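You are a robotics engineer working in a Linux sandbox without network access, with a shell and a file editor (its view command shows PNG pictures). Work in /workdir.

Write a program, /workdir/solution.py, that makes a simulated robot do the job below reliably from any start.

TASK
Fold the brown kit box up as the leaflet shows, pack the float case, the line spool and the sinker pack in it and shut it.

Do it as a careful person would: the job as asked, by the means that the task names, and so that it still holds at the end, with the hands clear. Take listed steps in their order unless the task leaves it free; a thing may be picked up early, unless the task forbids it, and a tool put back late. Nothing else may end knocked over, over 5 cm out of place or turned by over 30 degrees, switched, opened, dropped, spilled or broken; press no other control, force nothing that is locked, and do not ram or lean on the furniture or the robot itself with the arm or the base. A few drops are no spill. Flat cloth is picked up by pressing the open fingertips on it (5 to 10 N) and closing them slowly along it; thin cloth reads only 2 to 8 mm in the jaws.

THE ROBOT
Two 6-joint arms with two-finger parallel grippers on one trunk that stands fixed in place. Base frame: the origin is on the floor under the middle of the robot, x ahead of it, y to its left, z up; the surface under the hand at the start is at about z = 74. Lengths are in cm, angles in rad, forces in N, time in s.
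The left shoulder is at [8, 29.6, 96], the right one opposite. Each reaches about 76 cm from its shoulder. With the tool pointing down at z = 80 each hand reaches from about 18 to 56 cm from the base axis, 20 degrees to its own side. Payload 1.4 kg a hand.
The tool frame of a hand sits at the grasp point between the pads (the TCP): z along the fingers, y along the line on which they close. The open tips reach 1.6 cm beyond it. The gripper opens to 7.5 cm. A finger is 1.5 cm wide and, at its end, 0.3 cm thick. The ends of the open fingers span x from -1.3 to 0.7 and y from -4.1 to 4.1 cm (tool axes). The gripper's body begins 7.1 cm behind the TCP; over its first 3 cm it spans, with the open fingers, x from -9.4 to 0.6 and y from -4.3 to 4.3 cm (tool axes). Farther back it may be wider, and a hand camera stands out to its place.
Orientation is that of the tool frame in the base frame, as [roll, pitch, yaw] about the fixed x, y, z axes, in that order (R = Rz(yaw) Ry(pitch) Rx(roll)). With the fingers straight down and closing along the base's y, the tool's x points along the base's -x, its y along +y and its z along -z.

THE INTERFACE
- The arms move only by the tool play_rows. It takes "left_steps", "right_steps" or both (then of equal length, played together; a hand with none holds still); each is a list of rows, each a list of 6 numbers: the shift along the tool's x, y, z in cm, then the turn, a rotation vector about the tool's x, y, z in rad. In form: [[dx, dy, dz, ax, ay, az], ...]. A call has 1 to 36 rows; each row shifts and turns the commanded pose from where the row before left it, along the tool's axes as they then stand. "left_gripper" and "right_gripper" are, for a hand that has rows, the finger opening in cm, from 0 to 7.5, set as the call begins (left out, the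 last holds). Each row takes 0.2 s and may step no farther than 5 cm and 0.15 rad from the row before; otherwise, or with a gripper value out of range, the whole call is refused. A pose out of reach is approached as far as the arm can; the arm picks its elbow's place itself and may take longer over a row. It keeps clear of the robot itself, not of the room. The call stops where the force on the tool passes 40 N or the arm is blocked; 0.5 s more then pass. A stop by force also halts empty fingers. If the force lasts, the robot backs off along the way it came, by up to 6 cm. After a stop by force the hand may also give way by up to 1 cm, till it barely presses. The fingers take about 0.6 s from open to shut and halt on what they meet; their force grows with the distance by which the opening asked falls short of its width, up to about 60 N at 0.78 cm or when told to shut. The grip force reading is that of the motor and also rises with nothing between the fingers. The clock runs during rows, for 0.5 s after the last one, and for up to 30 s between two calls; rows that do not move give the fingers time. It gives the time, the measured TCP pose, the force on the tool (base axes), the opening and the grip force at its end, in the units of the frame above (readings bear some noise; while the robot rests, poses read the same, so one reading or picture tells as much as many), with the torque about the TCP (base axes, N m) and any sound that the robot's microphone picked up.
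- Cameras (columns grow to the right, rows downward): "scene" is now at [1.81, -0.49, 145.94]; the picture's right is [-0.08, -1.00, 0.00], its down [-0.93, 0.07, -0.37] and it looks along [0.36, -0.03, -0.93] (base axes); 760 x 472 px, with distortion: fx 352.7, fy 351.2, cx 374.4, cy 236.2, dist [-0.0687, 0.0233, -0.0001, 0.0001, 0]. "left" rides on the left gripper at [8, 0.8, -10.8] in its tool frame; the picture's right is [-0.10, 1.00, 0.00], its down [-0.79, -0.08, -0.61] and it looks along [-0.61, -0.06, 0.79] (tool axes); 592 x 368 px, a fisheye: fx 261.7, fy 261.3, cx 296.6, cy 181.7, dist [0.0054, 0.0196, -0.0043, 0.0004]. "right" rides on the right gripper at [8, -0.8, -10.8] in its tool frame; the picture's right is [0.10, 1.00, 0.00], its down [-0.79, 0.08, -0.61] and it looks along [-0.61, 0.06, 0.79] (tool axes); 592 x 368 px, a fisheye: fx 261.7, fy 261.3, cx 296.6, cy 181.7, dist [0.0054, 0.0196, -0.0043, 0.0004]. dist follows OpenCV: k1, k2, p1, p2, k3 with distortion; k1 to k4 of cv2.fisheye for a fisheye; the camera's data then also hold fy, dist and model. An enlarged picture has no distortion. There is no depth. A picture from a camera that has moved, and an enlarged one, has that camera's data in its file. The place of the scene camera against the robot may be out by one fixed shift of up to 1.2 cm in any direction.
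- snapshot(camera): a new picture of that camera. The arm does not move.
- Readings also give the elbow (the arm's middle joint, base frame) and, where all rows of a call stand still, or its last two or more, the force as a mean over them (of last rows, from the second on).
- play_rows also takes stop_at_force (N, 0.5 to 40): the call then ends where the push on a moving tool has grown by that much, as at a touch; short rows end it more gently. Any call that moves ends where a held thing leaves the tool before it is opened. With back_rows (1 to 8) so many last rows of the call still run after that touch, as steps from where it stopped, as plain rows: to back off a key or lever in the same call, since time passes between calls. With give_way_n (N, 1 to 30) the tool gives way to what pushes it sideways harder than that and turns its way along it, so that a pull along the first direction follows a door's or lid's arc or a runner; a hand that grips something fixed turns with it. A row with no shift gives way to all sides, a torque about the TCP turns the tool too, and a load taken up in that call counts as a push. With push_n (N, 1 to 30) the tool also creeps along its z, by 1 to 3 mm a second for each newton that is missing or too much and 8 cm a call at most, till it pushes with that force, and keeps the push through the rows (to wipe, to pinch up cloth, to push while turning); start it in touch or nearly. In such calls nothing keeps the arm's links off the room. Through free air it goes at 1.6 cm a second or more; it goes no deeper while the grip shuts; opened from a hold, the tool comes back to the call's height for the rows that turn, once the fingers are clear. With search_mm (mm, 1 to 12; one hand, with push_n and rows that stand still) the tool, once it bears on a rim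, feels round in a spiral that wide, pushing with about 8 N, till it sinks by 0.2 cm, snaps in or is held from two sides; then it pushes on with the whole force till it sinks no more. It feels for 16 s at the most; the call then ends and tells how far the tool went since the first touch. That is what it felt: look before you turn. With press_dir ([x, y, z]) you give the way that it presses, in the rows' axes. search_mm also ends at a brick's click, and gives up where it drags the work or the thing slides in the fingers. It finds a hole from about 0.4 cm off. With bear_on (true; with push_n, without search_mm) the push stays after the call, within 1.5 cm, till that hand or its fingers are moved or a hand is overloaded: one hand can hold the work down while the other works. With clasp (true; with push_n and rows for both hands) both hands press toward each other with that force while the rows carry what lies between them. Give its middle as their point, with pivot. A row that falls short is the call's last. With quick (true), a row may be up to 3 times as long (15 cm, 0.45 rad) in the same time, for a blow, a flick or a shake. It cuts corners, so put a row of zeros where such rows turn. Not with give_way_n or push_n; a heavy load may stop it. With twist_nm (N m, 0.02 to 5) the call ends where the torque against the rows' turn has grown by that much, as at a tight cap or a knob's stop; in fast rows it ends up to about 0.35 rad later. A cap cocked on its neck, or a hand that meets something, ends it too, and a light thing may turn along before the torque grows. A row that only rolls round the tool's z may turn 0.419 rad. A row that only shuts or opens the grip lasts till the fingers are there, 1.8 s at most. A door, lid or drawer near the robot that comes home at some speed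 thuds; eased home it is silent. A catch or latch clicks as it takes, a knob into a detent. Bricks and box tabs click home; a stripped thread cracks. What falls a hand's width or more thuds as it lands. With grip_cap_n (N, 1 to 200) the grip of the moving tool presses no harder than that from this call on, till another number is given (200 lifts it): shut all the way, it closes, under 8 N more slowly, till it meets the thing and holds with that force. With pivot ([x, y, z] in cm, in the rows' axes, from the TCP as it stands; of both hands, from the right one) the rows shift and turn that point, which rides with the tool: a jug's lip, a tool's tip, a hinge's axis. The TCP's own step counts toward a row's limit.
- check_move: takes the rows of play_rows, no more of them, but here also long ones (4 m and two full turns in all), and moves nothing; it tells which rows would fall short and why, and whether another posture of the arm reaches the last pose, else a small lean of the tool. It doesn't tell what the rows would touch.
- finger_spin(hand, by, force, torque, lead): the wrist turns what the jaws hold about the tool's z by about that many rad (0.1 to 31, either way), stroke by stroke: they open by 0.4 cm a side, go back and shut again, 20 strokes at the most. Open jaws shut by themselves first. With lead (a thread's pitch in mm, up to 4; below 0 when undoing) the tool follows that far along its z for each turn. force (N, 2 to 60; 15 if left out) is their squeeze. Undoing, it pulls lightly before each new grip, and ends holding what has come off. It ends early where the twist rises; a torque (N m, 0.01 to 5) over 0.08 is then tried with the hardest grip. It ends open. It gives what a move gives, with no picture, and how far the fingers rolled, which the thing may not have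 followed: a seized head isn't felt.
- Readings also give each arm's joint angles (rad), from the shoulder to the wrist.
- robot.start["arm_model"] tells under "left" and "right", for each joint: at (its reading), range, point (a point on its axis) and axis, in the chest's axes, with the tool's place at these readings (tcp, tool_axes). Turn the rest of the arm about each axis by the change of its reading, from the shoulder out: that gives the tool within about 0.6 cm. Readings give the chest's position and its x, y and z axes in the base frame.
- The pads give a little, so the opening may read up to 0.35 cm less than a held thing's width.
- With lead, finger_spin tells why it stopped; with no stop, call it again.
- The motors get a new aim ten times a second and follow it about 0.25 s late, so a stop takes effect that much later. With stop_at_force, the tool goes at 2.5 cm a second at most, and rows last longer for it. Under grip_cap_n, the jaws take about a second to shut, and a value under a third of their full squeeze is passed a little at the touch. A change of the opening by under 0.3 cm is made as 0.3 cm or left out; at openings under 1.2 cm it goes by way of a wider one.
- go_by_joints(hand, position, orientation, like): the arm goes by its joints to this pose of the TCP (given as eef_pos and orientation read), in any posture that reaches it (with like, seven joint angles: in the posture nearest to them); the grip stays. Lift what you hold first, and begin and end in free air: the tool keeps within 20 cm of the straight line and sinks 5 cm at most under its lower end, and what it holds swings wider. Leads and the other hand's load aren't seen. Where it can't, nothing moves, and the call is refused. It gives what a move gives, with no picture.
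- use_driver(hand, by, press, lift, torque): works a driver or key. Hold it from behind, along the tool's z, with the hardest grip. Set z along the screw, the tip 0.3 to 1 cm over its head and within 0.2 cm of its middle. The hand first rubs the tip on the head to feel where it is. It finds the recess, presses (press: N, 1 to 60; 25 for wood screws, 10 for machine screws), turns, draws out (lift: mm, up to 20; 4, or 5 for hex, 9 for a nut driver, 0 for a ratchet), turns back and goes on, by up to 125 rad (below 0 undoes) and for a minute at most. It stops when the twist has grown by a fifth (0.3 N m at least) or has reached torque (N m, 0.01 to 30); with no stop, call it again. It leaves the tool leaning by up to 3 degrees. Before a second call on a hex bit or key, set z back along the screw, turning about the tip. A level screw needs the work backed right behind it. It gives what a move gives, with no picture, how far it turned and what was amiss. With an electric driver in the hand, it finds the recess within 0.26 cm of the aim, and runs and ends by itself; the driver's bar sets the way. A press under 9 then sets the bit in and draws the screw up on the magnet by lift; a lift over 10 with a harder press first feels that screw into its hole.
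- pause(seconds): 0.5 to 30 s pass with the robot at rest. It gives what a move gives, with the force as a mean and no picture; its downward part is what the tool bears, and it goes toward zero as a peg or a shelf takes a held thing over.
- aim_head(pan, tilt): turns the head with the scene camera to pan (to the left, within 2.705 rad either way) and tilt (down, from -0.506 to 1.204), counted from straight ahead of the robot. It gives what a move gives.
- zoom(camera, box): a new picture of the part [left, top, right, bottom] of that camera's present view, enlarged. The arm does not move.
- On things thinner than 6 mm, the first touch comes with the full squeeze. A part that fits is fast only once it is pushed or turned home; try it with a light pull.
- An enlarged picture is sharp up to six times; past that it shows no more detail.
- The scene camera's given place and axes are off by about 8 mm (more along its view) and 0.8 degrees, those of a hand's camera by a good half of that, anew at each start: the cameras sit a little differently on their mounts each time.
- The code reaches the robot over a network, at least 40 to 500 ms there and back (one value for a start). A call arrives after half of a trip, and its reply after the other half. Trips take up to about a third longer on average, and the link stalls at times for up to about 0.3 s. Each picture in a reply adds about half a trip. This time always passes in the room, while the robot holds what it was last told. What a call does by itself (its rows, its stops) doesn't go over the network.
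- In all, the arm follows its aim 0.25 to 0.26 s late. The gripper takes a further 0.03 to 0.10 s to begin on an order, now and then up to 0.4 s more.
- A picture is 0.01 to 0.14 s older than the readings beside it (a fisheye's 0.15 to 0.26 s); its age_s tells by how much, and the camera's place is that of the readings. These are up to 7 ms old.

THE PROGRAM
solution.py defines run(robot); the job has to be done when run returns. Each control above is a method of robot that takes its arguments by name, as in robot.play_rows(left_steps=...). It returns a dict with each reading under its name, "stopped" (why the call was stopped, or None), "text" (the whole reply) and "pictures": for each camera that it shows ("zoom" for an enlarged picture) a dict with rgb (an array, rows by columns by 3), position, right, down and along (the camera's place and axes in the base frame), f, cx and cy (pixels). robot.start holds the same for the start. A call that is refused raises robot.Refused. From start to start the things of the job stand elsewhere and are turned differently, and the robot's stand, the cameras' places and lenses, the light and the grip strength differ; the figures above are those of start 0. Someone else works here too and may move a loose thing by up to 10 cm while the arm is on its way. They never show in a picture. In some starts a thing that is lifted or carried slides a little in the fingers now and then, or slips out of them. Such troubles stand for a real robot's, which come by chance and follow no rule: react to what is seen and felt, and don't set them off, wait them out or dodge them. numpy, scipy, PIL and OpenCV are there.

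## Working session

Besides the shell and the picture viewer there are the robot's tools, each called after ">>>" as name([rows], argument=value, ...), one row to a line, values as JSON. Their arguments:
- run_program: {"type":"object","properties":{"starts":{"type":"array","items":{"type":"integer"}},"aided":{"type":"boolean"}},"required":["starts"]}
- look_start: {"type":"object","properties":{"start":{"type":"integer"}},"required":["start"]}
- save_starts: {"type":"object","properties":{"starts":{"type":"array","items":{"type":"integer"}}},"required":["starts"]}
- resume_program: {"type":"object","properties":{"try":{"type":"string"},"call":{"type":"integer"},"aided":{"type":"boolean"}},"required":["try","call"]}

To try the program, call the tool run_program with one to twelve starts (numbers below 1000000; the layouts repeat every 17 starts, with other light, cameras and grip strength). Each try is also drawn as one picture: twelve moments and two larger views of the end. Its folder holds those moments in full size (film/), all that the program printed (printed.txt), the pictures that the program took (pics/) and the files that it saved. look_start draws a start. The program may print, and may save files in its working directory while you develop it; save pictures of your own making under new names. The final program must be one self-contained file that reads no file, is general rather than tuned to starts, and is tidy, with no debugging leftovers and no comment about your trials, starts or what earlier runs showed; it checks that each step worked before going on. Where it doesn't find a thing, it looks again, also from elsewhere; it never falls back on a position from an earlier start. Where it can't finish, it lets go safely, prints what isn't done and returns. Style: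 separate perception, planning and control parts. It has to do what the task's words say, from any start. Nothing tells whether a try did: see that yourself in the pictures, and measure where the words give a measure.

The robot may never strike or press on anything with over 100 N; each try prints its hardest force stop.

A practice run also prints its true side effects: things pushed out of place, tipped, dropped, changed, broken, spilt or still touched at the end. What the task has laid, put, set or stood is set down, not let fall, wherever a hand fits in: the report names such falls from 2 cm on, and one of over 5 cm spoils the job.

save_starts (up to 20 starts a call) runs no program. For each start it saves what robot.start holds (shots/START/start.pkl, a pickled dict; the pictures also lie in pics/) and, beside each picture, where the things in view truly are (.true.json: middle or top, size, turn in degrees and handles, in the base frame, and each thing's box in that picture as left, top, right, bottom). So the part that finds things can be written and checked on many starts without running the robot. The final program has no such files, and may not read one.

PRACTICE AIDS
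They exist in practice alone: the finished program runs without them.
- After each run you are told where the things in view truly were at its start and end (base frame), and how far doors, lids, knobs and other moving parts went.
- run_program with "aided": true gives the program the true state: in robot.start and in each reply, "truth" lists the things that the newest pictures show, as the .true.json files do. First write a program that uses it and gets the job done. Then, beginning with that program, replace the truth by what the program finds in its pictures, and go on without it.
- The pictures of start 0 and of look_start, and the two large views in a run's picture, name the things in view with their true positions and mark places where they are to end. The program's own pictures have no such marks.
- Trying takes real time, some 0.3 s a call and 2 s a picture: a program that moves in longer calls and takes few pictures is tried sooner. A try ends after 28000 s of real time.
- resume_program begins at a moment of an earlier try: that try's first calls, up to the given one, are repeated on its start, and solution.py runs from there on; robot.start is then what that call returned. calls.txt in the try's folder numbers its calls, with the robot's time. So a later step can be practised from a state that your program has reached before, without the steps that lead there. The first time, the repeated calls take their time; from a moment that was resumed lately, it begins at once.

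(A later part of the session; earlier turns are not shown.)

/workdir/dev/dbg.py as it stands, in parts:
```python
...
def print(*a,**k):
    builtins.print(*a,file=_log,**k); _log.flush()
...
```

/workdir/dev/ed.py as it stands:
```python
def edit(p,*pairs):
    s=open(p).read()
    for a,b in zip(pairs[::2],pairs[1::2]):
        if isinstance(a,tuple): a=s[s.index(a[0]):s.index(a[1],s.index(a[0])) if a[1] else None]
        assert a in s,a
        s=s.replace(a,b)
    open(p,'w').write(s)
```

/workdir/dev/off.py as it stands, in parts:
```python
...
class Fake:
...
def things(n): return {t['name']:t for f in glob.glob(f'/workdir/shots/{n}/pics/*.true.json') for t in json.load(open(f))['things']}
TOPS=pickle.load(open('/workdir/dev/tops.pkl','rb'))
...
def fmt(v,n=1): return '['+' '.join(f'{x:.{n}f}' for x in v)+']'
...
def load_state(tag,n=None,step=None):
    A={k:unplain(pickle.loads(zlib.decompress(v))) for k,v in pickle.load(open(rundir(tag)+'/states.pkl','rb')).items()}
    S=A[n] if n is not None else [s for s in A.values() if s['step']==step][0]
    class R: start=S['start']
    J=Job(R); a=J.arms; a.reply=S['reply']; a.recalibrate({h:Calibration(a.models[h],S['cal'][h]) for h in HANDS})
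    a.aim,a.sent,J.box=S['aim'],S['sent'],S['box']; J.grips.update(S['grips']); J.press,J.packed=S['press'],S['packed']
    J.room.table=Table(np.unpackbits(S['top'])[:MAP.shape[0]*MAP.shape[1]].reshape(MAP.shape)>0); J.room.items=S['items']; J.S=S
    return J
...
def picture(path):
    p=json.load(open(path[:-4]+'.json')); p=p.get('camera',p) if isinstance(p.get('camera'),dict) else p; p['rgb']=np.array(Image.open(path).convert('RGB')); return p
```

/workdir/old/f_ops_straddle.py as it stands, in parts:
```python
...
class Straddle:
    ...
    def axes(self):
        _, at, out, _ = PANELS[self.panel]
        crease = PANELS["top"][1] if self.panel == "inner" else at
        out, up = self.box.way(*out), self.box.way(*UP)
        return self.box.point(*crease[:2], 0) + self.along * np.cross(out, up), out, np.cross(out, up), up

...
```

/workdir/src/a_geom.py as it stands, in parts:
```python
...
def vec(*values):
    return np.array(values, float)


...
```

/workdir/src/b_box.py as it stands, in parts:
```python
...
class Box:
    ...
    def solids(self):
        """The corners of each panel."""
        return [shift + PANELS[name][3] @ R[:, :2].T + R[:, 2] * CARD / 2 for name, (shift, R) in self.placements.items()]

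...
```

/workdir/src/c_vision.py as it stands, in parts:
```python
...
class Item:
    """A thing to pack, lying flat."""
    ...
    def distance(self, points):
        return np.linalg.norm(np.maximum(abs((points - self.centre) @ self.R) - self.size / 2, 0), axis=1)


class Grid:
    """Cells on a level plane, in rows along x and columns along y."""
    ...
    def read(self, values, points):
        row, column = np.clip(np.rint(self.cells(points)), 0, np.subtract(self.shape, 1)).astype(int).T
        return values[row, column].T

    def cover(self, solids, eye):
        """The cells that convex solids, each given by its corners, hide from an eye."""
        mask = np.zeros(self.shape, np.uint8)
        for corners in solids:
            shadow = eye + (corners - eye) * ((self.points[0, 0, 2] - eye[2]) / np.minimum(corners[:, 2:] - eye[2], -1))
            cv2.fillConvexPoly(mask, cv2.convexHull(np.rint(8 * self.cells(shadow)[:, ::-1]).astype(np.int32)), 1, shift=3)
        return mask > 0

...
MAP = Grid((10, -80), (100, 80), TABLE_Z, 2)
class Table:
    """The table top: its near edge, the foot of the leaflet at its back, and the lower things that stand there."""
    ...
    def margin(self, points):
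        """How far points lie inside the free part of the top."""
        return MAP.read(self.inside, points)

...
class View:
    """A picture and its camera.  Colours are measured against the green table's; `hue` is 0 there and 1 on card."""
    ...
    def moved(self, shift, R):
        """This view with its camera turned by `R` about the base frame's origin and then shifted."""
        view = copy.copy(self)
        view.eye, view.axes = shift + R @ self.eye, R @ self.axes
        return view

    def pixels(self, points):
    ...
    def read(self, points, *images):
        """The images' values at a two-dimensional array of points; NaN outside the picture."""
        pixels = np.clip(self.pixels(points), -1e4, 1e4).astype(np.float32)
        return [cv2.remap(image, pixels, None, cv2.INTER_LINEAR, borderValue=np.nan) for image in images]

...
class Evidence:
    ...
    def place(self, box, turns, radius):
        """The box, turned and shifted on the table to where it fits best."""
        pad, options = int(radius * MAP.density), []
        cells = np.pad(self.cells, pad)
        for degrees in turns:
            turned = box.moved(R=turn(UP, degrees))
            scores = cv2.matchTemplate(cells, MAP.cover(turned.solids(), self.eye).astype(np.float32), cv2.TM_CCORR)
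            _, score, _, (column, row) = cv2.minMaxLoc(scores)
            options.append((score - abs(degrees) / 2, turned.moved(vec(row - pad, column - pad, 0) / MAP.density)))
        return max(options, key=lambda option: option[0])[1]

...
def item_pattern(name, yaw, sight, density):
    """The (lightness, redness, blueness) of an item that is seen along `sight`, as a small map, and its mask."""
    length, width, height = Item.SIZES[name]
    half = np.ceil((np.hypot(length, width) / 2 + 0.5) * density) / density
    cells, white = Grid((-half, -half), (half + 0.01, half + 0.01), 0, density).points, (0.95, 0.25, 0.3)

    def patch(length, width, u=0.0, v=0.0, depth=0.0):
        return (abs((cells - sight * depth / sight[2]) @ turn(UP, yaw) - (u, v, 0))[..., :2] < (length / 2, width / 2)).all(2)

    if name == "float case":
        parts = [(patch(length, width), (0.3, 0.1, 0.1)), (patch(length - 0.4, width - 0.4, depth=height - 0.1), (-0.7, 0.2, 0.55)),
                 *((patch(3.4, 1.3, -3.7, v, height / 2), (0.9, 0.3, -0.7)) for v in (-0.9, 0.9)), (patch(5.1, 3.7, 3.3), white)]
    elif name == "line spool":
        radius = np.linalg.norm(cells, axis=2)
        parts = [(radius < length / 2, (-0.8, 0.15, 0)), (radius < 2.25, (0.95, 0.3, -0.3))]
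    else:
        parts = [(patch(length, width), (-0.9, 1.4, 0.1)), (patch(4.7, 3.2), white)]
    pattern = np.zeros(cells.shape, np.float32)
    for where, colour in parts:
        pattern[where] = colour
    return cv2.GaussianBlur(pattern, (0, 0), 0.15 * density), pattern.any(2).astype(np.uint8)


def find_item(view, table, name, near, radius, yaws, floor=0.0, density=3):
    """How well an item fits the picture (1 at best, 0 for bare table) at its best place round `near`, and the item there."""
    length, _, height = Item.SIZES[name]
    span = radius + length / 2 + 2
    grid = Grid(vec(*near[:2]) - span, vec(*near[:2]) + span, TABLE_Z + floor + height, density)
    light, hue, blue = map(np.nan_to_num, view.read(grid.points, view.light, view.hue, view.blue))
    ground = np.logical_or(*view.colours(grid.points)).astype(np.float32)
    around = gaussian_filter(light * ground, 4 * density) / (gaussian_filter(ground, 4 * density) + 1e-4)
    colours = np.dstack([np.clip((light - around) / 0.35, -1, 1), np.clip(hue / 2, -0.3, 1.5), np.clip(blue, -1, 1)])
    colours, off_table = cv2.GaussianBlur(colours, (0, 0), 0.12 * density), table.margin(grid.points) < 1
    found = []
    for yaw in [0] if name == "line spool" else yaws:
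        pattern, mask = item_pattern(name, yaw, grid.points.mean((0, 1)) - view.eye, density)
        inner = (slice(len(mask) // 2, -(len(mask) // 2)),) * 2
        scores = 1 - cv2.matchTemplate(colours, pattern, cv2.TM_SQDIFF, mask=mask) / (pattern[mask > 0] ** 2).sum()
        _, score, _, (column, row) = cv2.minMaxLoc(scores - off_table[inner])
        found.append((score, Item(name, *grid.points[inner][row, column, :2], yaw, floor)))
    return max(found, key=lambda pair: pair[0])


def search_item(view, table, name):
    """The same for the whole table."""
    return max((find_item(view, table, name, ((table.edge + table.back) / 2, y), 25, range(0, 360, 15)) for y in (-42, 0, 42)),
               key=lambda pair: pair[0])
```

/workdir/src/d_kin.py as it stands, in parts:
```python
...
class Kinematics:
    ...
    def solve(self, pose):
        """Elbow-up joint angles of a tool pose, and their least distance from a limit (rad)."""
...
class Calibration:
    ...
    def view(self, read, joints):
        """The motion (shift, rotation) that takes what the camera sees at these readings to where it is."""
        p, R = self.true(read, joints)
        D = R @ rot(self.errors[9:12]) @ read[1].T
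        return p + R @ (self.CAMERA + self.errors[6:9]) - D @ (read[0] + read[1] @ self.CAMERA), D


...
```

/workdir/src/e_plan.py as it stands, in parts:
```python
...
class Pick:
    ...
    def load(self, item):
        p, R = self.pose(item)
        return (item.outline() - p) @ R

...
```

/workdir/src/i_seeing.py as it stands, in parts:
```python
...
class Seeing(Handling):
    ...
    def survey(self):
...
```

View /workdir/tmp/a.png

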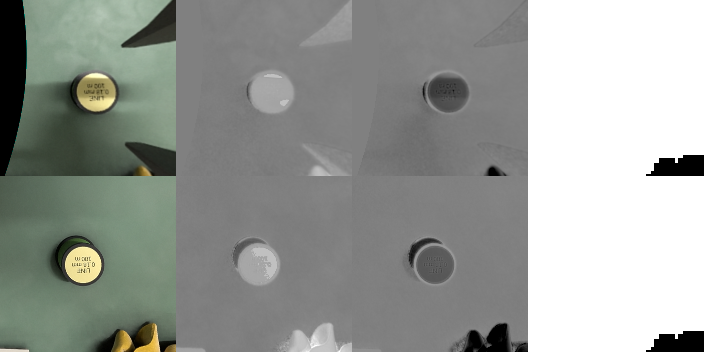

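```bash
cd /workdir; cat dev/t27.py | head -30; python3 - <<'P'
exec(open('dev/ed.py').read())
edit('src/c_vision.py',
('    ground = np.logical_or','    return max(found'),'''    light, hue, blue = (cv2.GaussianBlur(part, (0, 0), 0.12 * density)
                        for part in (np.maximum(light - 4, -0.7) / 0.35, np.clip(hue / 2, -0.3, 1.5), np.clip(blue, -1, 1)))
    tints, off_table, found = np.dstack([2 * hue, 2 * blue, -hue ** 2 - blue ** 2]), table.margin(grid.points) < 1, []
    for yaw in [0] if name == "line spool" else yaws:
        pattern, mask = item_pattern(name, yaw, grid.points.mean((0, 1)) - view.eye, density)
        shades, tint = (pattern[..., 0] - np.average(pattern[..., 0], weights=mask)) * mask, pattern[..., 1:] * mask[..., None]
        spread = correlate(light ** 2, mask) - correlate(light, mask) ** 2 / mask.sum() + 0.3 * mask.sum()
        by_shade = correlate(light, shades) / np.sqrt(spread * (shades ** 2).sum())
        by_tint = correlate(tints, np.dstack([tint, mask])) / (tint ** 2).sum()
        inner = (slice(len(mask) // 2, -(len(mask) // 2)),) * 2
        _, score, _, (column, row) = cv2.minMaxLoc(np.minimum(by_shade, (by_shade + by_tint) / 2) - off_table[inner])
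        found.append((score, Item(name, *grid.points[inner][row, column, :2], yaw, floor)))
''',
'pattern.any(2).astype(np.uint8)\n','''pattern.any(2).astype(np.float32)


def correlate(image, pattern):
    return cv2.matchTemplate(image.astype(np.float32), pattern.astype(np.float32), cv2.TM_CCORR)
''','cv2.matchTemplate(cells, MAP.cover(turned.solids(), self.eye).astype(np.float32), cv2.TM_CCORR)','correlate(cells, MAP.cover(turned.solids(), self.eye))')
P
cat > dev/t36.py <<'E'
exec(open('/workdir/dev/off.py').read())
def test(v,T,n,tag,truths=None,radius=9):
    o=[]
    for k in Item.SIZES:
        t=(truths or things(n))[k]; c=vec(*t['centre'])
        px=v.pixels(c)
        if not (20<px[0]<v.hue.shape[1]-20 and 20<px[1]<v.hue.shape[0]-20): continue
        s,it=find_item(v,T,k,c,2.5,t['yaw']+np.arange(0,360,15)); f,fine=find_item(v,T,k,it.centre,1.5,it.yaw+np.arange(-12,13,3),density=7)
        T2=copy.copy(T); T2.inside=T.inside*(np.linalg.norm(MAP.points[...,:2]-c[:2],axis=2)>5)
        b,bad=search_item(v,T2,k); b2=find_item(v,T2,k,bad.centre,1.5,bad.yaw+np.arange(-12,13,3),density=7)[0]
        o.append(f'{k[:2]} {s:.2f}/{f:.2f} {np.linalg.norm((fine.centre-c)[:2]):.1f} {((fine.yaw-t["yaw"]+90)%180-90)*(k[0]!="l"):.0f} ~{b:.2f}/{b2:.2f}')
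    print(tag,' | '.join(o))
if __name__=='__main__':
  for n in (0,1,2,4,5,6,7,8,9,10,11,12): test(View(picture(f'runs/052_start{n}/pics/005_scene.png')),Table(TOPS[n]),n,n)
  J=load_state('054_start0',step=17)
  for f in sorted(glob.glob('runs/054_start0/pics/*_left.png')):
    if int(f[-12:-9]) in range(385,410) or '467' in f: test(View(picture(f)),J.room.table,0,f[-12:-4])
E
python3 dev/t36.py
```

```text
exec(open('/workdir/dev/off.py').read())
N=(0,1,2,4,5,6,7,8,9,10,11,12); ims=[]; tops={}
for n in N:
    s=pickle.load(open(f'runs/052_start{n}/survey.pkl','rb')); o,R,items=s['truth']; tb=Box(o,R); t0=time.time()
    v=View(s['scene']); top=find_top(v)
    hull=MAP.cover([MAP.points[top]],v.eye)
    b=Evidence(v,hull).place(Box.on_table(50,0,0),range(-180,180,6),35); t1=time.time()
    b,_,k=fit_box([(v,0.01,0.01)],b,np.r_[2,2,2,1,1,4,[.01]*14],reach=2.5); t2=time.time()
    _,(v2,),k2=fit_box([(v,1.5,1)],tb,np.r_[[1e-3]*20]); top=find_top(v2,tb.solids()); T=Table(top); tops[n]=top
    line=f'{n}'
    G=Grid((10,-70),(90,70),75.8,3); t3=time.time()
    for name in Item.SIZES:
        sc0,it=search_item(v2,T,name); t=items[name]; _,(z,),_=fit_box([(View(s['zoom']),1.5,1)],tb,np.r_[[1e-3]*20]); sc,it=find_item(z if it.centre[1]>-36 else v2,T,name,it.centre,2,it.yaw+np.arange(-12,13,2),density=8); line+=f' |{sc0:.2f}'
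        line+=f" {sc:.2f} {it.centre[:2]-t['centre'][:2]} {(it.yaw-t['yaw']+90)%180-90:.0f}"
    print(line,f'{t1-t0:.1f} {t2-t1:.1f} {time.time()-t3:.1f}')
    tab,card=v2.colours(MAP.points); im=np.dstack([top*120,tab*200,card*250]).astype(np.uint8)[::-1,::-1]; ims.append(im)
cv2.imwrite('tmp/a.png',np.vstack([np.hstack(ims[i:i+4]) for i in range(0,12,4)])); pickle.dump(tops,open('dev/tops.pkl','wb'))
0 fl 0.63/0.66 1.0 0 ~0.45/0.40 | li 0.65/0.69 0.6 0 ~0.29/0.31 | si 0.85/0.86 0.6 0 ~0.43/0.46Traceback (most recent call last):
  File "/workdir/dev/t36.py", line 14, in <module>
    for n in (0,1,2,4,5,6,7,8,9,10,11,12): test(View(picture(f'runs/052_start{n}/pics/005_scene.png')),Table(TOPS[n]),n,n)
                                                     ~~~~~~~^^^^^^^^^^^^^^^^^^^^^^^^^^^^^^^^^^^^^^^^^
  File "<string>", line 44, in picture
FileNotFoundError: [Errno 2] No such file or directory: 'runs/052_start1/pics/005_scene.json'
```

```bash
cd /workdir; sed -i "s#test(View(picture(f'runs/052_start{n}/pics/005_scene.png'))#test(View(pickle.load(open(f'runs/052_start{n}/survey.pkl','rb'))['scene'])#" dev/t36.py; python3 dev/t36.py
```

```text
0 fl 0.63/0.66 1.0 0 ~0.45/0.40 | li 0.65/0.69 0.6 0 ~0.29/0.31 | si 0.85/0.86 0.6 0 ~0.43/0.46
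1 fl 0.67/0.71 0.5 -3 ~0.43/0.45 | li 0.62/0.65 0.6 0 ~0.33/0.32 | si 0.80/0.85 0.2 0 ~0.42/0.46
2 fl 0.66/0.70 1.4 0 ~0.45/0.50 | li 0.75/0.78 1.9 0 ~0.30/0.32 | si 0.86/0.88 0.9 0 ~0.47/0.49
4 fl 0.64/0.68 2.5 0 ~0.41/0.43 | li 0.51/0.53 2.6 0 ~0.23/0.23 | si 0.77/0.81 2.2 0 ~0.51/0.50
5 fl 0.68/0.71 1.1 -3 ~0.40/0.43 | li 0.76/0.79 1.4 -0 ~0.31/0.33 | si 0.80/0.86 1.1 0 ~0.46/0.48
6 fl 0.69/0.72 1.4 -3 ~0.42/0.44 | li 0.71/0.73 1.4 0 ~0.39/0.41 | si 0.83/0.87 1.6 0 ~0.42/0.45
7 fl 0.65/0.68 1.1 0 ~0.40/0.42 | li 0.30/0.33 1.3 -0 ~0.22/0.22 | si 0.78/0.81 2.1 0 ~0.37/0.39
8 fl 0.63/0.68 1.2 0 ~0.42/0.45 | li 0.70/0.75 0.7 0 ~0.27/0.28 | si 0.82/0.84 0.8 0 ~0.39/0.41
9 fl 0.64/0.68 1.5 -3 ~0.46/0.50 | li 0.65/0.68 1.6 -0 ~0.33/0.34 | si 0.82/0.87 1.4 0 ~0.44/0.41
10 fl 0.64/0.69 0.9 0 ~0.41/0.45 | li 0.65/0.68 0.6 -0 ~0.24/0.25 | si 0.78/0.82 1.2 -3 ~0.39/0.42
11 fl 0.61/0.63 0.1 0 ~0.40/0.26 | li 0.47/0.48 0.1 0 ~0.22/0.22 | si 0.79/0.83 0.9 0 ~0.37/0.40
12 fl 0.62/0.66 0.7 0 ~0.46/0.48 | li 0.51/0.54 1.1 0 ~0.23/0.23 | si 0.83/0.86 0.6 0 ~0.42/0.45
390_left li 0.55/0.58 1.4 0 ~0.31/0.34
396_left fl 0.43/0.54 1.1 0 ~0.66/0.48 | li 0.48/0.51 2.4 0 ~0.32/0.36
403_left 
408_left li 0.65/0.64 0.8 0 ~0.27/0.29
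467_left fl 0.18/0.21 3.8 -75 ~0.35/0.36 | li 0.07/0.10 4.3 0 ~0.27/0.28
```

```bash
cd /workdir; cat > dev/t35.py <<'E'
exec(open('/workdir/dev/off.py').read())
def show(v,c):
    g=Grid(c-4,c+4,75.7,7); L,H,B=v.read(g.points,v.light,v.hue,v.blue); r=np.linalg.norm(g.points[...,:2]-c,axis=2)
    print(*['|'+' '.join(f'{np.median(x[(r>=a)&(r<b)]):.2f}' for x in ((L-4)/.35,H/2,B)) for a,b in ((0,2),(2.35,2.6),(3.2,4))])
p=picture('runs/054_start0/pics/467_left.png'); v=View(p); show(v,vec(49.4,39.9))
J=load_state('054_start0',step=17); print(find_item(v,J.room.table,'line spool',vec(49.4,39.9),1,[0])[0], v.pixels(vec(49.4,39.9,75.7)))
for n in (0,2,4,7,11,12):
    v=View(pickle.load(open(f'runs/052_start{n}/survey.pkl','rb'))['scene']); c=things(n)['line spool']['centre']
    s,it=find_item(v,Table(TOPS[n]),'line spool',c,3,[0],density=7); show(v,it.centre[:2])
E
python3 dev/t35.py
```

```text
|2.88 0.30 -0.93 |2.13 0.27 -0.42 |2.41 0.00 -0.02
-0.3701150119304657 [293.26 118.83]
|4.24 0.35 -0.45 |2.53 0.18 -0.27 |2.72 0.00 -0.02
|4.32 0.40 -0.35 |2.37 0.17 -0.22 |2.84 0.00 -0.00
|4.01 0.16 0.01 |2.75 0.13 -0.02 |2.80 0.01 0.00
|4.42 0.32 0.11 |3.29 0.15 -0.00 |3.33 0.02 0.00
|3.94 0.30 -0.57 |2.42 0.22 -0.39 |2.27 -0.01 -0.01
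|4.10 0.30 -0.57 |2.15 0.21 -0.38 |2.42 -0.01 -0.01
```

```bash
cd /workdir; cat >> dev/off.py <<'E'
def calibrated(J,path):
    p=picture(path); v=View(p); h=path[:-4].split('_')[-1]
    if h in ('scene','zoom'): return v.moved(*J.S['scene'])
    p0=json.load(open(path.rsplit('/',1)[0]+f'/000_{h}.json')); s=J.S['start']; t0=vec(*s[h+'_eef_pos']); R0=Rotation.from_euler('xyz',s[h+'_orientation']).as_matrix()
    A0=np.array([p0[a] for a in ('right','down','along')]).T; R=Rotation.from_matrix(v.axes@np.linalg.inv(A0)@R0).as_matrix(); t=v.eye-R@R0.T@(vec(*p0['position'])-t0)
    return v.moved(*J.arms.calibration[h].view((t,R),J.arms.models[h].solve((t,R))[0]))
E
cat > dev/t35.py <<'E'
exec(open('/workdir/dev/off.py').read())
J=load_state('054_start0',step=17)
for f in ('467_left','465_zoom'):
    v=calibrated(J,f'runs/054_start0/pics/{f}.png'); c=vec(48.9,38.9); g=Grid(c-5,c+5,75.7,10); L,H,B=v.read(g.points,v.light,v.hue,v.blue)
    m=(B<-0.4)&(L>4.5)&(np.linalg.norm(g.points[...,:2]-c,axis=2)<4); c=g.points[m][:,:2].mean(0); r=np.linalg.norm(g.points[...,:2]-c,axis=2)
    print(f,fmt(v.eye),fmt(c),*[f'{a:.1f}:{np.median(L[(r>=a)&(r<a+.1)]):.1f}' for a in np.arange(1.9,3.3,.1)], round(find_item(v,J.room.table,'line spool',c,2,[0],density=7)[0],2))
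E
python3 dev/t35.py
```

```text
467_left [48.0 31.2 93.9] [49.3 39.1] 1.9:5.2 2.0:5.2 2.1:5.1 2.2:5.0 2.3:4.6 2.4:4.3 2.5:4.2 2.6:4.4 2.7:4.5 2.8:4.6 2.9:4.7 3.0:4.7 3.1:4.7 3.2:4.8 -0.12
465_zoom [2.2 0.0 147.6] [48.9 39.0] 1.9:5.5 2.0:5.5 2.1:5.5 2.2:5.4 2.3:4.6 2.4:4.2 2.5:4.1 2.6:4.1 2.7:4.3 2.8:4.8 2.9:4.7 3.0:4.8 3.1:4.8 3.2:4.8 0.59
```

```bash
cd /workdir; python3 - <<'P'
exec(open('dev/ed.py').read())
edit('src/c_vision.py',
'parts = [(radius < length / 2, (-0.8, 0.15, 0)), (radius < 2.25, (0.95, 0.3, -0.3))]','parts = [(radius < 3.1, (-0.2, 0, 0)), (radius < length / 2, (-0.8, 0.15, -0.1)), (radius < 2.25, (0.95, 0.35, -0.45))]',
'tints, off_table, found = np.dstack([2 * hue, 2 * blue, -hue ** 2 - blue ** 2]), table','tints, off_table, found = np.dstack([hue, blue]), table',
'correlate(tints, np.dstack([tint, mask])) / (tint ** 2).sum()','correlate(tints, tint) / np.sqrt(correlate(hue ** 2 + blue ** 2 + 0.02, mask) * (tint ** 2).sum())',
'np.minimum(by_shade, (by_shade + by_tint) / 2) - off_table[inner]','np.maximum(by_shade, 0) * by_tint - off_table[inner]')
edit('dev/t36.py',"test(View(picture(f)),","test(calibrated(J,f),")
P
python3 dev/t36.py
```

```text
0 fl 0.51/0.53 0.8 0 ~0.33/0.27 | li 0.56/0.59 0.5 0 ~0.26/0.27 | si 0.79/0.80 0.6 0 ~0.31/0.33
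1 fl 0.56/0.60 0.5 -3 ~0.27/0.29 | li 0.60/0.63 0.6 0 ~0.34/0.37 | si 0.71/0.78 0.2 0 ~0.30/0.34
2 fl 0.54/0.59 1.6 0 ~0.28/0.33 | li 0.56/0.59 1.9 0 ~0.33/0.33 | si 0.80/0.82 1.0 0 ~0.35/0.37
4 fl 0.51/0.56 2.4 0 ~0.25/0.26 | li 0.22/0.24 2.8 0 ~0.25/0.27 | si 0.68/0.73 2.2 0 ~0.42/0.40
5 fl 0.54/0.57 1.2 -3 ~0.24/0.28 | li 0.59/0.62 1.4 -0 ~0.32/0.34 | si 0.72/0.79 1.1 0 ~0.34/0.37
6 fl 0.56/0.60 1.4 0 ~0.25/0.28 | li 0.50/0.53 1.4 0 ~0.34/0.37 | si 0.77/0.81 1.6 0 ~0.29/0.32
7 fl 0.52/0.56 1.0 -3 ~0.25/0.26 | li 0.17/0.18 1.5 -0 ~0.20/0.21 | si 0.69/0.73 2.0 0 ~0.22/0.24
8 fl 0.51/0.57 1.0 -3 ~0.26/0.29 | li 0.47/0.51 0.7 0 ~0.23/0.24 | si 0.74/0.76 0.8 0 ~0.25/0.27
9 fl 0.53/0.57 1.6 -3 ~0.30/0.33 | li 0.42/0.44 1.6 -0 ~0.26/0.27 | si 0.75/0.81 1.4 0 ~0.33/0.30
10 fl 0.54/0.57 0.9 0 ~0.24/0.28 | li 0.31/0.34 0.6 -0 ~0.21/0.22 | si 0.71/0.76 1.2 0 ~0.25/0.28
11 fl 0.48/0.50 0.2 0 ~0.25/0.14 | li 0.59/0.61 0.2 0 ~0.19/0.21 | si 0.71/0.76 0.9 0 ~0.24/0.27
12 fl 0.52/0.55 0.6 0 ~0.29/0.31 | li 0.64/0.65 0.9 0 ~0.21/0.21 | si 0.76/0.81 0.6 0 ~0.29/0.32
390_left fl 0.34/0.36 4.5 84 ~0.41/0.24 | li 0.48/0.53 0.5 0 ~0.29/0.30
396_left fl 0.28/0.32 0.5 0 ~0.52/0.38 | li 0.55/0.61 0.4 0 ~0.28/0.30
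403_left li 0.45/0.49 0.7 0 ~0.32/0.35
408_left li 0.47/0.50 0.6 0 ~0.35/0.37
467_left fl 0.05/0.06 4.0 -78 ~0.21/0.03 | li 0.49/0.51 0.4 0 ~0.13/0.13
```

```bash
cd /workdir; python3 - <<'P'
exec(open('dev/ed.py').read())
edit('src/c_vision.py','(0.95, 0.35, -0.45)','(0.95, 0.35, -0.25)','+ 0.3 * mask.sum()','+ 0.1 * mask.sum()','+ 0.02, mask','+ 0.005, mask','(radius < 3.1, (-0.2, 0, 0)), (radius < length / 2, (-0.8,','(radius < 3.2, (-0.2, 0, 0)), (radius < length / 2, (-0.6,')
P
python3 dev/t36.py | sed 's/ [0-9]\.[0-9] -\?[0-9]* ~/~/g; s/0\././g'
```

```text
0 fl .57/.60~.36/.30 | li .59/.62~.32/.33 | si .85/.86~.39/.41
1 fl .61/.66~.32/.34 | li .60/.64~.41/.41 | si .76/.83~.37/.43
2 fl .60/.65~.34/.41 | li .62/.64~.38/.40 | si .85/.88~.42/.43
4 fl .59/.64~.32/.34 | li .36/.39~.32/.32 | si .75/.80~.51/.49
5 fl .61/.65~.30/.34 | li .63/.65~.36/.36 | si .76/.84~.39/.41
6 fl .64/.68~.31/.34 | li .61/.64~.38/.39 | si .82/.87~.35/.40
7 fl .59/.64~.30/.32 | li .32/.34~.32/.33 | si .75/.80~.27/.29
8 fl .57/.64~.32/.36 | li .50/.53~.35/.36 | si .79/.82~.30/.34
9 fl .59/.64~.37/.41 | li .53/.57~.31/.32 | si .81/.87~.39/.35
10 fl .60/.64~.30/.35 | li .39/.43~.34/.35 | si .77/.82~.30/.34
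11 fl .57/.59~.31/.18 | li .61/.63~.30/.31 | si .79/.83~.32/.35
12 fl .58/.62~.36/.38 | li .66/.67~.32/.32 | si .82/.87~.35/.39
390_left fl .39/.42~.46/.31 | li .60/.64~.35/.35
396_left fl .32/.37~.62/.44 | li .56/.60~.33/.34
403_left li .57/.61~.36/.38
408_left li .59/.63~.38/.40
467_left fl .09/.10~.25/.04 | li .45/.46~.19/.20
```

```bash
cd /workdir; cat > dev/t35.py <<'E'
exec(open('/workdir/dev/off.py').read())
out=[]
def crop(v,p,c,r=8):
    g=Grid(c-r,c+r,75.7,7); rgb=np.nan_to_num(v.read(g.points,p['rgb'].astype(np.float32))[0]); return rgb[:112,:112]
for n in (4,7,10):
    p=pickle.load(open(f'runs/052_start{n}/survey.pkl','rb'))['scene']; out.append(crop(View(p),p,vec(*things(n)['line spool']['centre'][:2])))
J=load_state('054_start0',step=17)
for f,c in (('390_left',(36,37.2)),('396_left',(38.5,0)),('403_left',(38.5,0))):
    f=f'runs/054_start0/pics/{f}.png'; out.append(crop(calibrated(J,f),picture(f),vec(*c)))
Image.fromarray(np.hstack(out).astype(np.uint8)).resize((1008,168)).save('tmp/a.png')
E
python3 dev/t35.py; grep -A22 '^== 16' runs/054_start0/log.txt | grep item | cut -c1-100; ls runs/054_start0/pics/*.png | xargs -n1 basename | sed 's/.png//' | grep -E '^(38[5-9]|39|40)' | tr '\n' ' '
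```

```text
  item #349 float  0.60 True [36.2 37.4] 345 true [36.0 37.2 74.9] -15.0
  item #349 line s 0.77 True [49.1 39.2] 0 true [48.9 38.9 74.8] -88.0
  item #349 sinker 0.81 True [33.6 -31.9] 105 true [33.6 -32.0 74.9] -76.0
  item #352 float  0.43 True [36.6 37.4] 345 true [36.0 37.2 74.9] -15.0
  item #364 float  0.30 True [39.4 -0.4] 0 true [38.5 -0.6 75.2] 0.0
  item #366 line s 0.41 False true [48.9 38.9 74.8] -88.0
  item #366 sinker 0.81 True [33.6 -31.9] 105 true [33.6 -32.0 74.9] -76.0
  item #368 line s 0.71 True [49.2 39.1] 0 true [48.9 38.9 74.8] -88.0
  item #369 line s 0.70 True [49.2 39.2] 0 true [48.9 38.9 74.8] -88.0
385_right 389_zoom 390_left 391_right 392_scene 393_zoom 396_left 402_zoom 403_left 404_right 408_left 409_scene 
```

View /workdir/tmp/a.png

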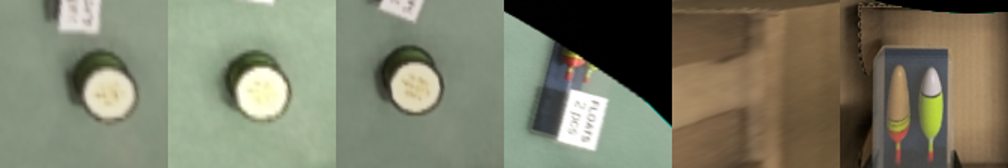

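```bash
cd /workdir; python3 - <<'P'
exec(open('dev/ed.py').read())
edit('src/c_vision.py',
('        radius = np.linalg.norm(cells, axis=2)','    else:\n        parts = [(patch(length, width), (-0.9'),'''        top, foot = (np.linalg.norm((cells - sight * depth / sight[2])[..., :2], axis=2) for depth in (0, -height))
        parts = [(top < 3.2, (-0.1, 0, 0)), (foot < length / 2, (-0.9, 0, -0.05)), (top < length / 2, (-0.5, 0.15, -0.05)),
                 (top < 2.25, (0.95, 0.35, -0.15))]
''','half = np.ceil((np.hypot(length, width) / 2 + 0.5) * density) / density','half = np.ceil((np.hypot(length, width) / 2 + 0.5) * density) / density')
edit('dev/t36.py',"T2.inside=T.inside*(np.linalg.norm(MAP.points[...,:2]-c[:2],axis=2)>5)","T2.inside=T.inside*np.all([Item(j,*u['centre'][:2],u['yaw']).distance(MAP.points.reshape(-1,3)).reshape(MAP.shape)>2.5 for j,u in things(n).items() if j in Item.SIZES],0)")
P
python3 dev/t36.py | sed 's/ [0-9]\.[0-9] -\?[0-9]* ~/~/g; s/0\././g'; grep -n "depth / sight" src/c_vision.py | cut -c1-120
```

```text
0 fl .57/.60~.36/.30 | li .45/.46~.31/.31 | si .85/.86~.28/.27
1 fl .61/.66~.32/.32 | li .44/.46~.36/.33 | si .76/.83~.31/.31
2 fl .60/.65~.31/.33 | li .46/.47~.36/.39 | si .85/.88~.42/.43
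4 fl .59/.64~.29/.33 | li .36/.38~.33/.31 | si .75/.80~.51/.49
5 fl .61/.65~.30/.34 | li .46/.48~.43/.43 | si .76/.84~.39/.41
6 fl .64/.68~.30/.33 | li .48/.50~.35/.33 | si .82/.87~.28/.30
7 fl .59/.64~.29/.30 | li .34/.35~.34/.33 | si .75/.80~.24/.25
8 fl .57/.64~.30/.33 | li .38/.41~.30/.24 | si .79/.82~.30/.37
9 fl .59/.64~.30/.32 | li .44/.47~.32/.29 | si .81/.87~.39/.35
10 fl .60/.64~.30/.34 | li .34/.36~.35/.34 | si .77/.82~.24/.24
11 fl .57/.59~.31/.18 | li .47/.49~.31/.27 | si .79/.83~.26/.28
12 fl .58/.62~.30/.33 | li .48/.49~.31/.31 | si .82/.87~.24/.21
390_left fl .39/.42~.46/.31 | li .55/.58~.38/.40
396_left fl .32/.37~.62/.44 | li .36/.37~.35/.37
403_left li .54/.55~.42/.47
408_left li .57/.58~.45/.38
467_left fl .09/.10~.25/.04 | li .31/.33~.20/.16
312:        return (abs((cells - sight * depth / sight[2]) @ turn(UP, yaw) - (u, v, 0))[..., :2] < (length / 2, width / 
318:        top, foot = (np.linalg.norm((cells - sight * depth / sight[2])[..., :2], axis=2) for depth in (0, -height))
```

```bash
cd /workdir; sed -i 's/for depth in (0, -height))/for depth in (0, height))/' src/c_vision.py; python3 dev/t36.py | sed 's/ [0-9]\.[0-9] -\?[0-9]* ~/~/g; s/0\././g' | grep -o 'li [^|]*' | tr '\n' ' '
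```

```text
li .62/.65~.44/.39  li .59/.62~.55/.50  li .60/.63~.36/.38  li .33/.34~.36/.29  li .63/.66~.52/.43  li .64/.66~.54/.49  li .40/.42~.33/.32  li .47/.49~.39/.39  li .60/.62~.45/.38  li .38/.40~.36/.35  li .61/.62~.32/.26  li .66/.68~.34/.31  li .51/.53~.44/.43 li .48/.51~.41/.30 li .38/.39~.50/.42 li .45/.47~.49/.42 li .44/.47~.36/.11 
```

```bash
cd /workdir; cat > dev/t35.py <<'E'
exec(open('/workdir/dev/off.py').read())
s0=open('src/c_vision.py').read(); s0=s0[s0.index('def find_item'):s0.index('def search_item')]
exec(s0.replace("        found.append","        print(round(by_shade[row,column],2),round(by_tint[row,column],2),fmt(np.median(tints[inner][row-6:row+7,column-6:column+7],(0,1)),2),end=' | ')\n        found.append"))
for n in (0,4,7,8,10):
    v=View(pickle.load(open(f'runs/052_start{n}/survey.pkl','rb'))['scene']); find_item(v,Table(TOPS[n]),'line spool',things(n)['line spool']['centre'],3,[0],density=5)
J=load_state('054_start0',step=17); find_item(calibrated(J,'runs/054_start0/pics/467_left.png'),J.room.table,'line spool',vec(48.9,38.9),2,[0],density=5)
E
python3 dev/t35.py
```

```text
0.9 0.72 [0.28 -0.50] | 0.89 0.38 [0.17 -0.12] | 0.88 0.47 [0.49 -0.03] | 0.92 0.53 [0.22 -0.37] | 0.91 0.45 [0.20 -0.18] | 0.7 0.67 [0.30 -0.95] | 
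```

```bash
cd /workdir; sed -i 's/np.maximum(by_shade, 0) \* by_tint - off_table/by_shade * (1 + by_tint) \/ 2 - off_table/' src/c_vision.py; sed -i 's/(top < 2.25, (0.95, 0.35, -0.15))/(top < 2.25, (0.95, 0.3, -0.3))/; s/(foot < length \/ 2, (-0.9, 0, -0.05))/(foot < length \/ 2, (-0.9, 0.05, -0.4))/' src/c_vision.py;  python3 dev/t36.py | sed 's/ [0-9]\.[0-9] -\?[0-9]* ~/~/g; s/0\././g; s/\.[0-9][0-9]\///g'
```

```text
0 fl .69~.39 | li .87~.44 | si .89~.39
1 fl .75~.50 | li .87~.56 | si .87~.37
2 fl .73~.49 | li .88~.48 | si .90~.51
4 fl .74~.50 | li .74~.38 | si .84~.56
5 fl .73~.51 | li .88~.49 | si .88~.49
6 fl .76~.51 | li .86~.56 | si .89~.40
7 fl .73~.49 | li .71~.32 | si .84~.34
8 fl .73~.51 | li .85~.37 | si .86~.46
9 fl .73~.51 | li .83~.43 | si .89~.46
10 fl .73~.51 | li .78~.33 | si .85~.33
11 fl .68~.49 | li .87~.33 | si .87~.29
12 fl .72~.50 | li .88~.34 | si .89~.33
390_left fl .55~.48 | li .84~.55
396_left fl .44~.53 | li .73~.36
403_left li .81~.49
408_left li .83~.48
467_left fl .20~.06 | li .65~.12
```

```bash
cd /workdir && wc -l src/*.py && cat src/a_geom.py src/b_box.py
```

```text
    99 src/a_geom.py
   129 src/b_box.py
   357 src/c_vision.py
   120 src/d_kin.py
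   767 src/e_plan.py
   114 src/f_arm.py
    32 src/g_eyes.py
   206 src/h_job.py
   125 src/i_seeing.py
   341 src/j_steps.py
    26 src/k_run.py
  2316 total
import contextlib
import copy
import functools
import itertools
import re

import cv2
import numpy as np
from scipy.ndimage import binary_fill_holes, gaussian_filter
from scipy.optimize import least_squares
from scipy.sparse.csgraph import dijkstra
from scipy.spatial.transform import Rotation

# ======================================================================================
# Geometry helpers.  A pose is a pair (position, rotation matrix); lengths are in cm.
# ======================================================================================

HANDS = ("left", "right")
UP = np.array([0.0, 0.0, 1.0])
TABLE_Z = 74.0


class Trouble(Exception):
    """A step could not be done or did not have its effect."""


def other(hand):
    return "right" if hand == "left" else "left"


def vec(*values):
    return np.array(values, float)


def cross(a, b):
    return vec(a[1] * b[2] - a[2] * b[1], a[2] * b[0] - a[0] * b[2], a[0] * b[1] - a[1] * b[0])


def unit(v):
    return np.asarray(v, float) / np.linalg.norm(v)


def sind(degrees):
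    return np.sin(np.radians(degrees))


def cosd(degrees):
    return np.cos(np.radians(degrees))


def rot(w):
    """Rotation matrix of a rotation vector."""
    return cv2.Rodrigues(np.asarray(w, float))[0]


def turn(axis, degrees):
    return rot(unit(axis) * np.radians(degrees))


def rotvec(R):
    return Rotation.from_matrix(R).as_rotvec()


def frame(z, x):
    """Rotation whose z axis is `z` and whose x axis is as near to `x` as can be."""
    z = unit(z)
    x = unit(np.asarray(x, float) - z * (z @ x))
    return np.array([x, cross(z, x), z]).T


def straight(a, b, step=3.0, angle=0.12, rows=1):
    """Evenly spaced poses from `a` (left out) to `b`."""
    w = rotvec(a[1].T @ b[1])
    n = max(rows, int(np.ceil(max(np.linalg.norm(b[0] - a[0]) / step, np.linalg.norm(w) / angle))))
    return [(a[0] + (b[0] - a[0]) * i / n, a[1] @ rot(w * i / n)) for i in range(1, n + 1)]


def apart(a, b):
    """How unlike two poses are: their distance, and 1 cm for each 6 degrees between them."""
    return np.linalg.norm(a[0] - b[0]) + 10 * np.linalg.norm(rotvec(a[1].T @ b[1]))


def tool_at(point, R, on_tool=(0.0, 0.0, 1.6)):
    """Tool pose that brings the tool's point `on_tool` (default: the fingertips) to `point`."""
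    return np.asarray(point, float) - R @ np.asarray(on_tool, float), R


def shifted(pose, by):
    return pose[0] + by, pose[1]


def carried(pose, before, after):
    """A pose, changed as much as `after` differs from `before`."""
    return pose[0] + after[0] - before[0], after[1] @ before[1].T @ pose[1]


def backed(pose, distance):
    return pose[0] - distance * pose[1][:, 2], pose[1]


# ======================================================================================
# The kit box.  Its frame: origin on the table under the base's middle, v toward the lid,
# u across, z up.  Panels are given as they lie in the flat blank; angles are in degrees.
# ======================================================================================

CARD = 0.3


def _panels():
    """name -> (parent, a point of the crease, direction away from the crease, outline)."""
    def mirrored(half):
        return half + [(-u, v) for u, v in half[::-1]]

    table = {
        "base": (None, (0, 0), (0, 1), mirrored([(8.65, -8.15), (8.65, 8.15)])),
        "front": ("base", (0, -8.15), (0, -1), mirrored([(8.8, -13.25), (8.8, -8.15)])),
        "top": ("front", (0, -13.25), (0, -1), mirrored([(8.4, -13.93), (8.4, -13.25)])),
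        "inner": ("top", (0, -13.93), (0, -1), mirrored(
            [(3.05, -18.93), (3.15, -19.22), (6.4, -19.22), (6.5, -18.93), (8.1, -18.93), (8.4, -13.93)])),
        "back": ("base", (0, 8.15), (0, 1), mirrored([(8.65, 8.15), (8.65, 13.26)])),
        "lid": ("back", (0, 13.26), (0, 1), mirrored([(8.3, 13.26), (8.3, 28.55)])),
        "flap": ("lid", (0, 28.55), (0, 1), mirrored([(7.75, 28.55), (6.6, 33.0)])),
    }
    wall = [(8.65, -7.9), (13.77, -7.9), (13.77, 7.9), (8.65, 7.9)]
    ear = [(8.97, 7.82), (13.6, 7.82), (13.6, 11.8), (12.65, 13.8), (8.97, 13.8)]
    wing = [(8.2, 13.95), (9.3, 14.15), (10.2, 14.75), (11.4, 16.4), (12.55, 18.75), (12.55, 26.35), (8.2, 28.0)]
    for s, tag in ((1, "+"), (-1, "-")):
        table["side" + tag] = ("base", (8.65 * s, 0), (s, 0), [(s * u, v) for u, v in wall])
        table["wing" + tag] = ("lid", (8.2 * s, 22), (s, 0), [(s * u, v) for u, v in wing])
        for e, end in ((-1, "front"), (1, "back")):
            table[f"{end} ear{tag}"] = ("side" + tag, (11.3 * s, 7.82 * e), (0, e), [(s * u, e * v) for u, v in ear])
    return {name: (parent, vec(*at, CARD / 2), vec(*out, 0), np.array(outline, float))
            for name, (parent, at, out, outline) in table.items()}


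PANELS = _panels()
CREASES = [name for name in PANELS if name != "base"]


def _solid(outline):
    """A panel as half-spaces: its two faces first, then the sides of its convex hull."""
    hull = cv2.convexHull(outline.astype(np.float32))[:, 0].astype(float)
    side = np.roll(hull, -1, 0) - hull
    out = np.column_stack([side[:, 1], -side[:, 0], 0 * side[:, 0]]) / np.linalg.norm(side, axis=1)[:, None]
    return np.vstack([UP, -UP, out]), np.r_[CARD, 0, (out[:, :2] * hull).sum(1)]


SOLIDS = {name: _solid(outline) for name, (*_, outline) in PANELS.items()}


class Box:
    """Pose of the base and angles of all creases."""

    def __init__(self, origin, R, angles=None):
        self.origin, self.R = np.asarray(origin, float), R
        self.angles = dict(angles or dict.fromkeys(CREASES, 0.0))
        self.placed = {"base": (self.origin, R)}

    @classmethod
    def on_table(cls, x, y, yaw, angles=None):
        return cls((x, y, TABLE_Z), turn(UP, yaw), angles)

    @property
    def yaw(self):
        return np.degrees(np.arctan2(self.R[1, 0] - self.R[0, 1], self.R[0, 0] + self.R[1, 1]))

    def point(self, *uvz):
        return self.origin + self.R @ vec(*uvz)

    def way(self, *uvz):
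        return self.R @ vec(*uvz)

    def local(self, points):
        return (points - self.origin) @ self.R

    def folded(self, angles):
        return Box(self.origin, self.R, {**self.angles, **angles})

    def moved(self, by=(0, 0, 0), R=np.eye(3), about=None):
        about = self.origin if about is None else about
        return Box(about + R @ (self.origin - about) + by, R @ self.R, self.angles)

    def place(self, name):
        """The shift and rotation that take a panel from the flat blank to where it is."""
        if name not in self.placed:
            parent, at, out, _ = PANELS[name]
            shift, R = self.place(parent)
            folded = R @ rot(vec(out[1], -out[0], 0) * np.radians(self.angles[name]))
            self.placed[name] = (shift + R @ at - folded @ at, folded)
        return self.placed[name]

    @property
    def placements(self):
        return {name: self.place(name) for name in PANELS}

    def on_panel(self, panel, u, v, z=CARD / 2):
        shift, R = self.place(panel)
        return shift + R @ vec(u, v, z)

    def solids(self):
        """The corners of each panel."""
        return [shift + PANELS[name][3] @ R[:, :2].T + R[:, 2] * CARD / 2 for name, (shift, R) in self.placements.items()]

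    def hinge_axes(self):
        return np.array([self.place(name)[1] @ cross(PANELS[name][2], UP) for name in CREASES])

    def distance(self, points, without=()):
        """Roughly how far each point is from the nearest panel."""
        return np.min([((points - shift) @ (R @ SOLIDS[name][0].T) - SOLIDS[name][1]).max(1)
                       for name, (shift, R) in self.placements.items() if name not in without], 0)

    def toward(self, goal, share):
        R = rot(rotvec(goal.R @ self.R.T) * share) @ self.R
        return Box(self.origin + (goal.origin - self.origin) * share, R,
                   {name: a + (goal.angles[name] - a) * share for name, a in self.angles.items()})

    def levelled(self):
        return Box.on_table(*self.origin[:2], self.yaw, self.angles)

    def rolled(self, side, degrees):
        """Tipped on the table about a line along v, so that the given side goes up."""
        low = "side+" if side * degrees < 0 else "side-"
        u = (13.77 if degrees > 0 and self.angles[low] < 20 else 8.8) * (1 if low == "side+" else -1)
        return self.moved(R=turn(self.way(0, -side, 0), degrees), about=self.point(u, 0, 0))

    def pitched(self, degrees):
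        """Tipped on the table about the lid's crease, so that the front goes up."""
        return self.moved(R=turn(self.way(-1, 0, 0), degrees), about=self.point(0, 13.26, 0))
```

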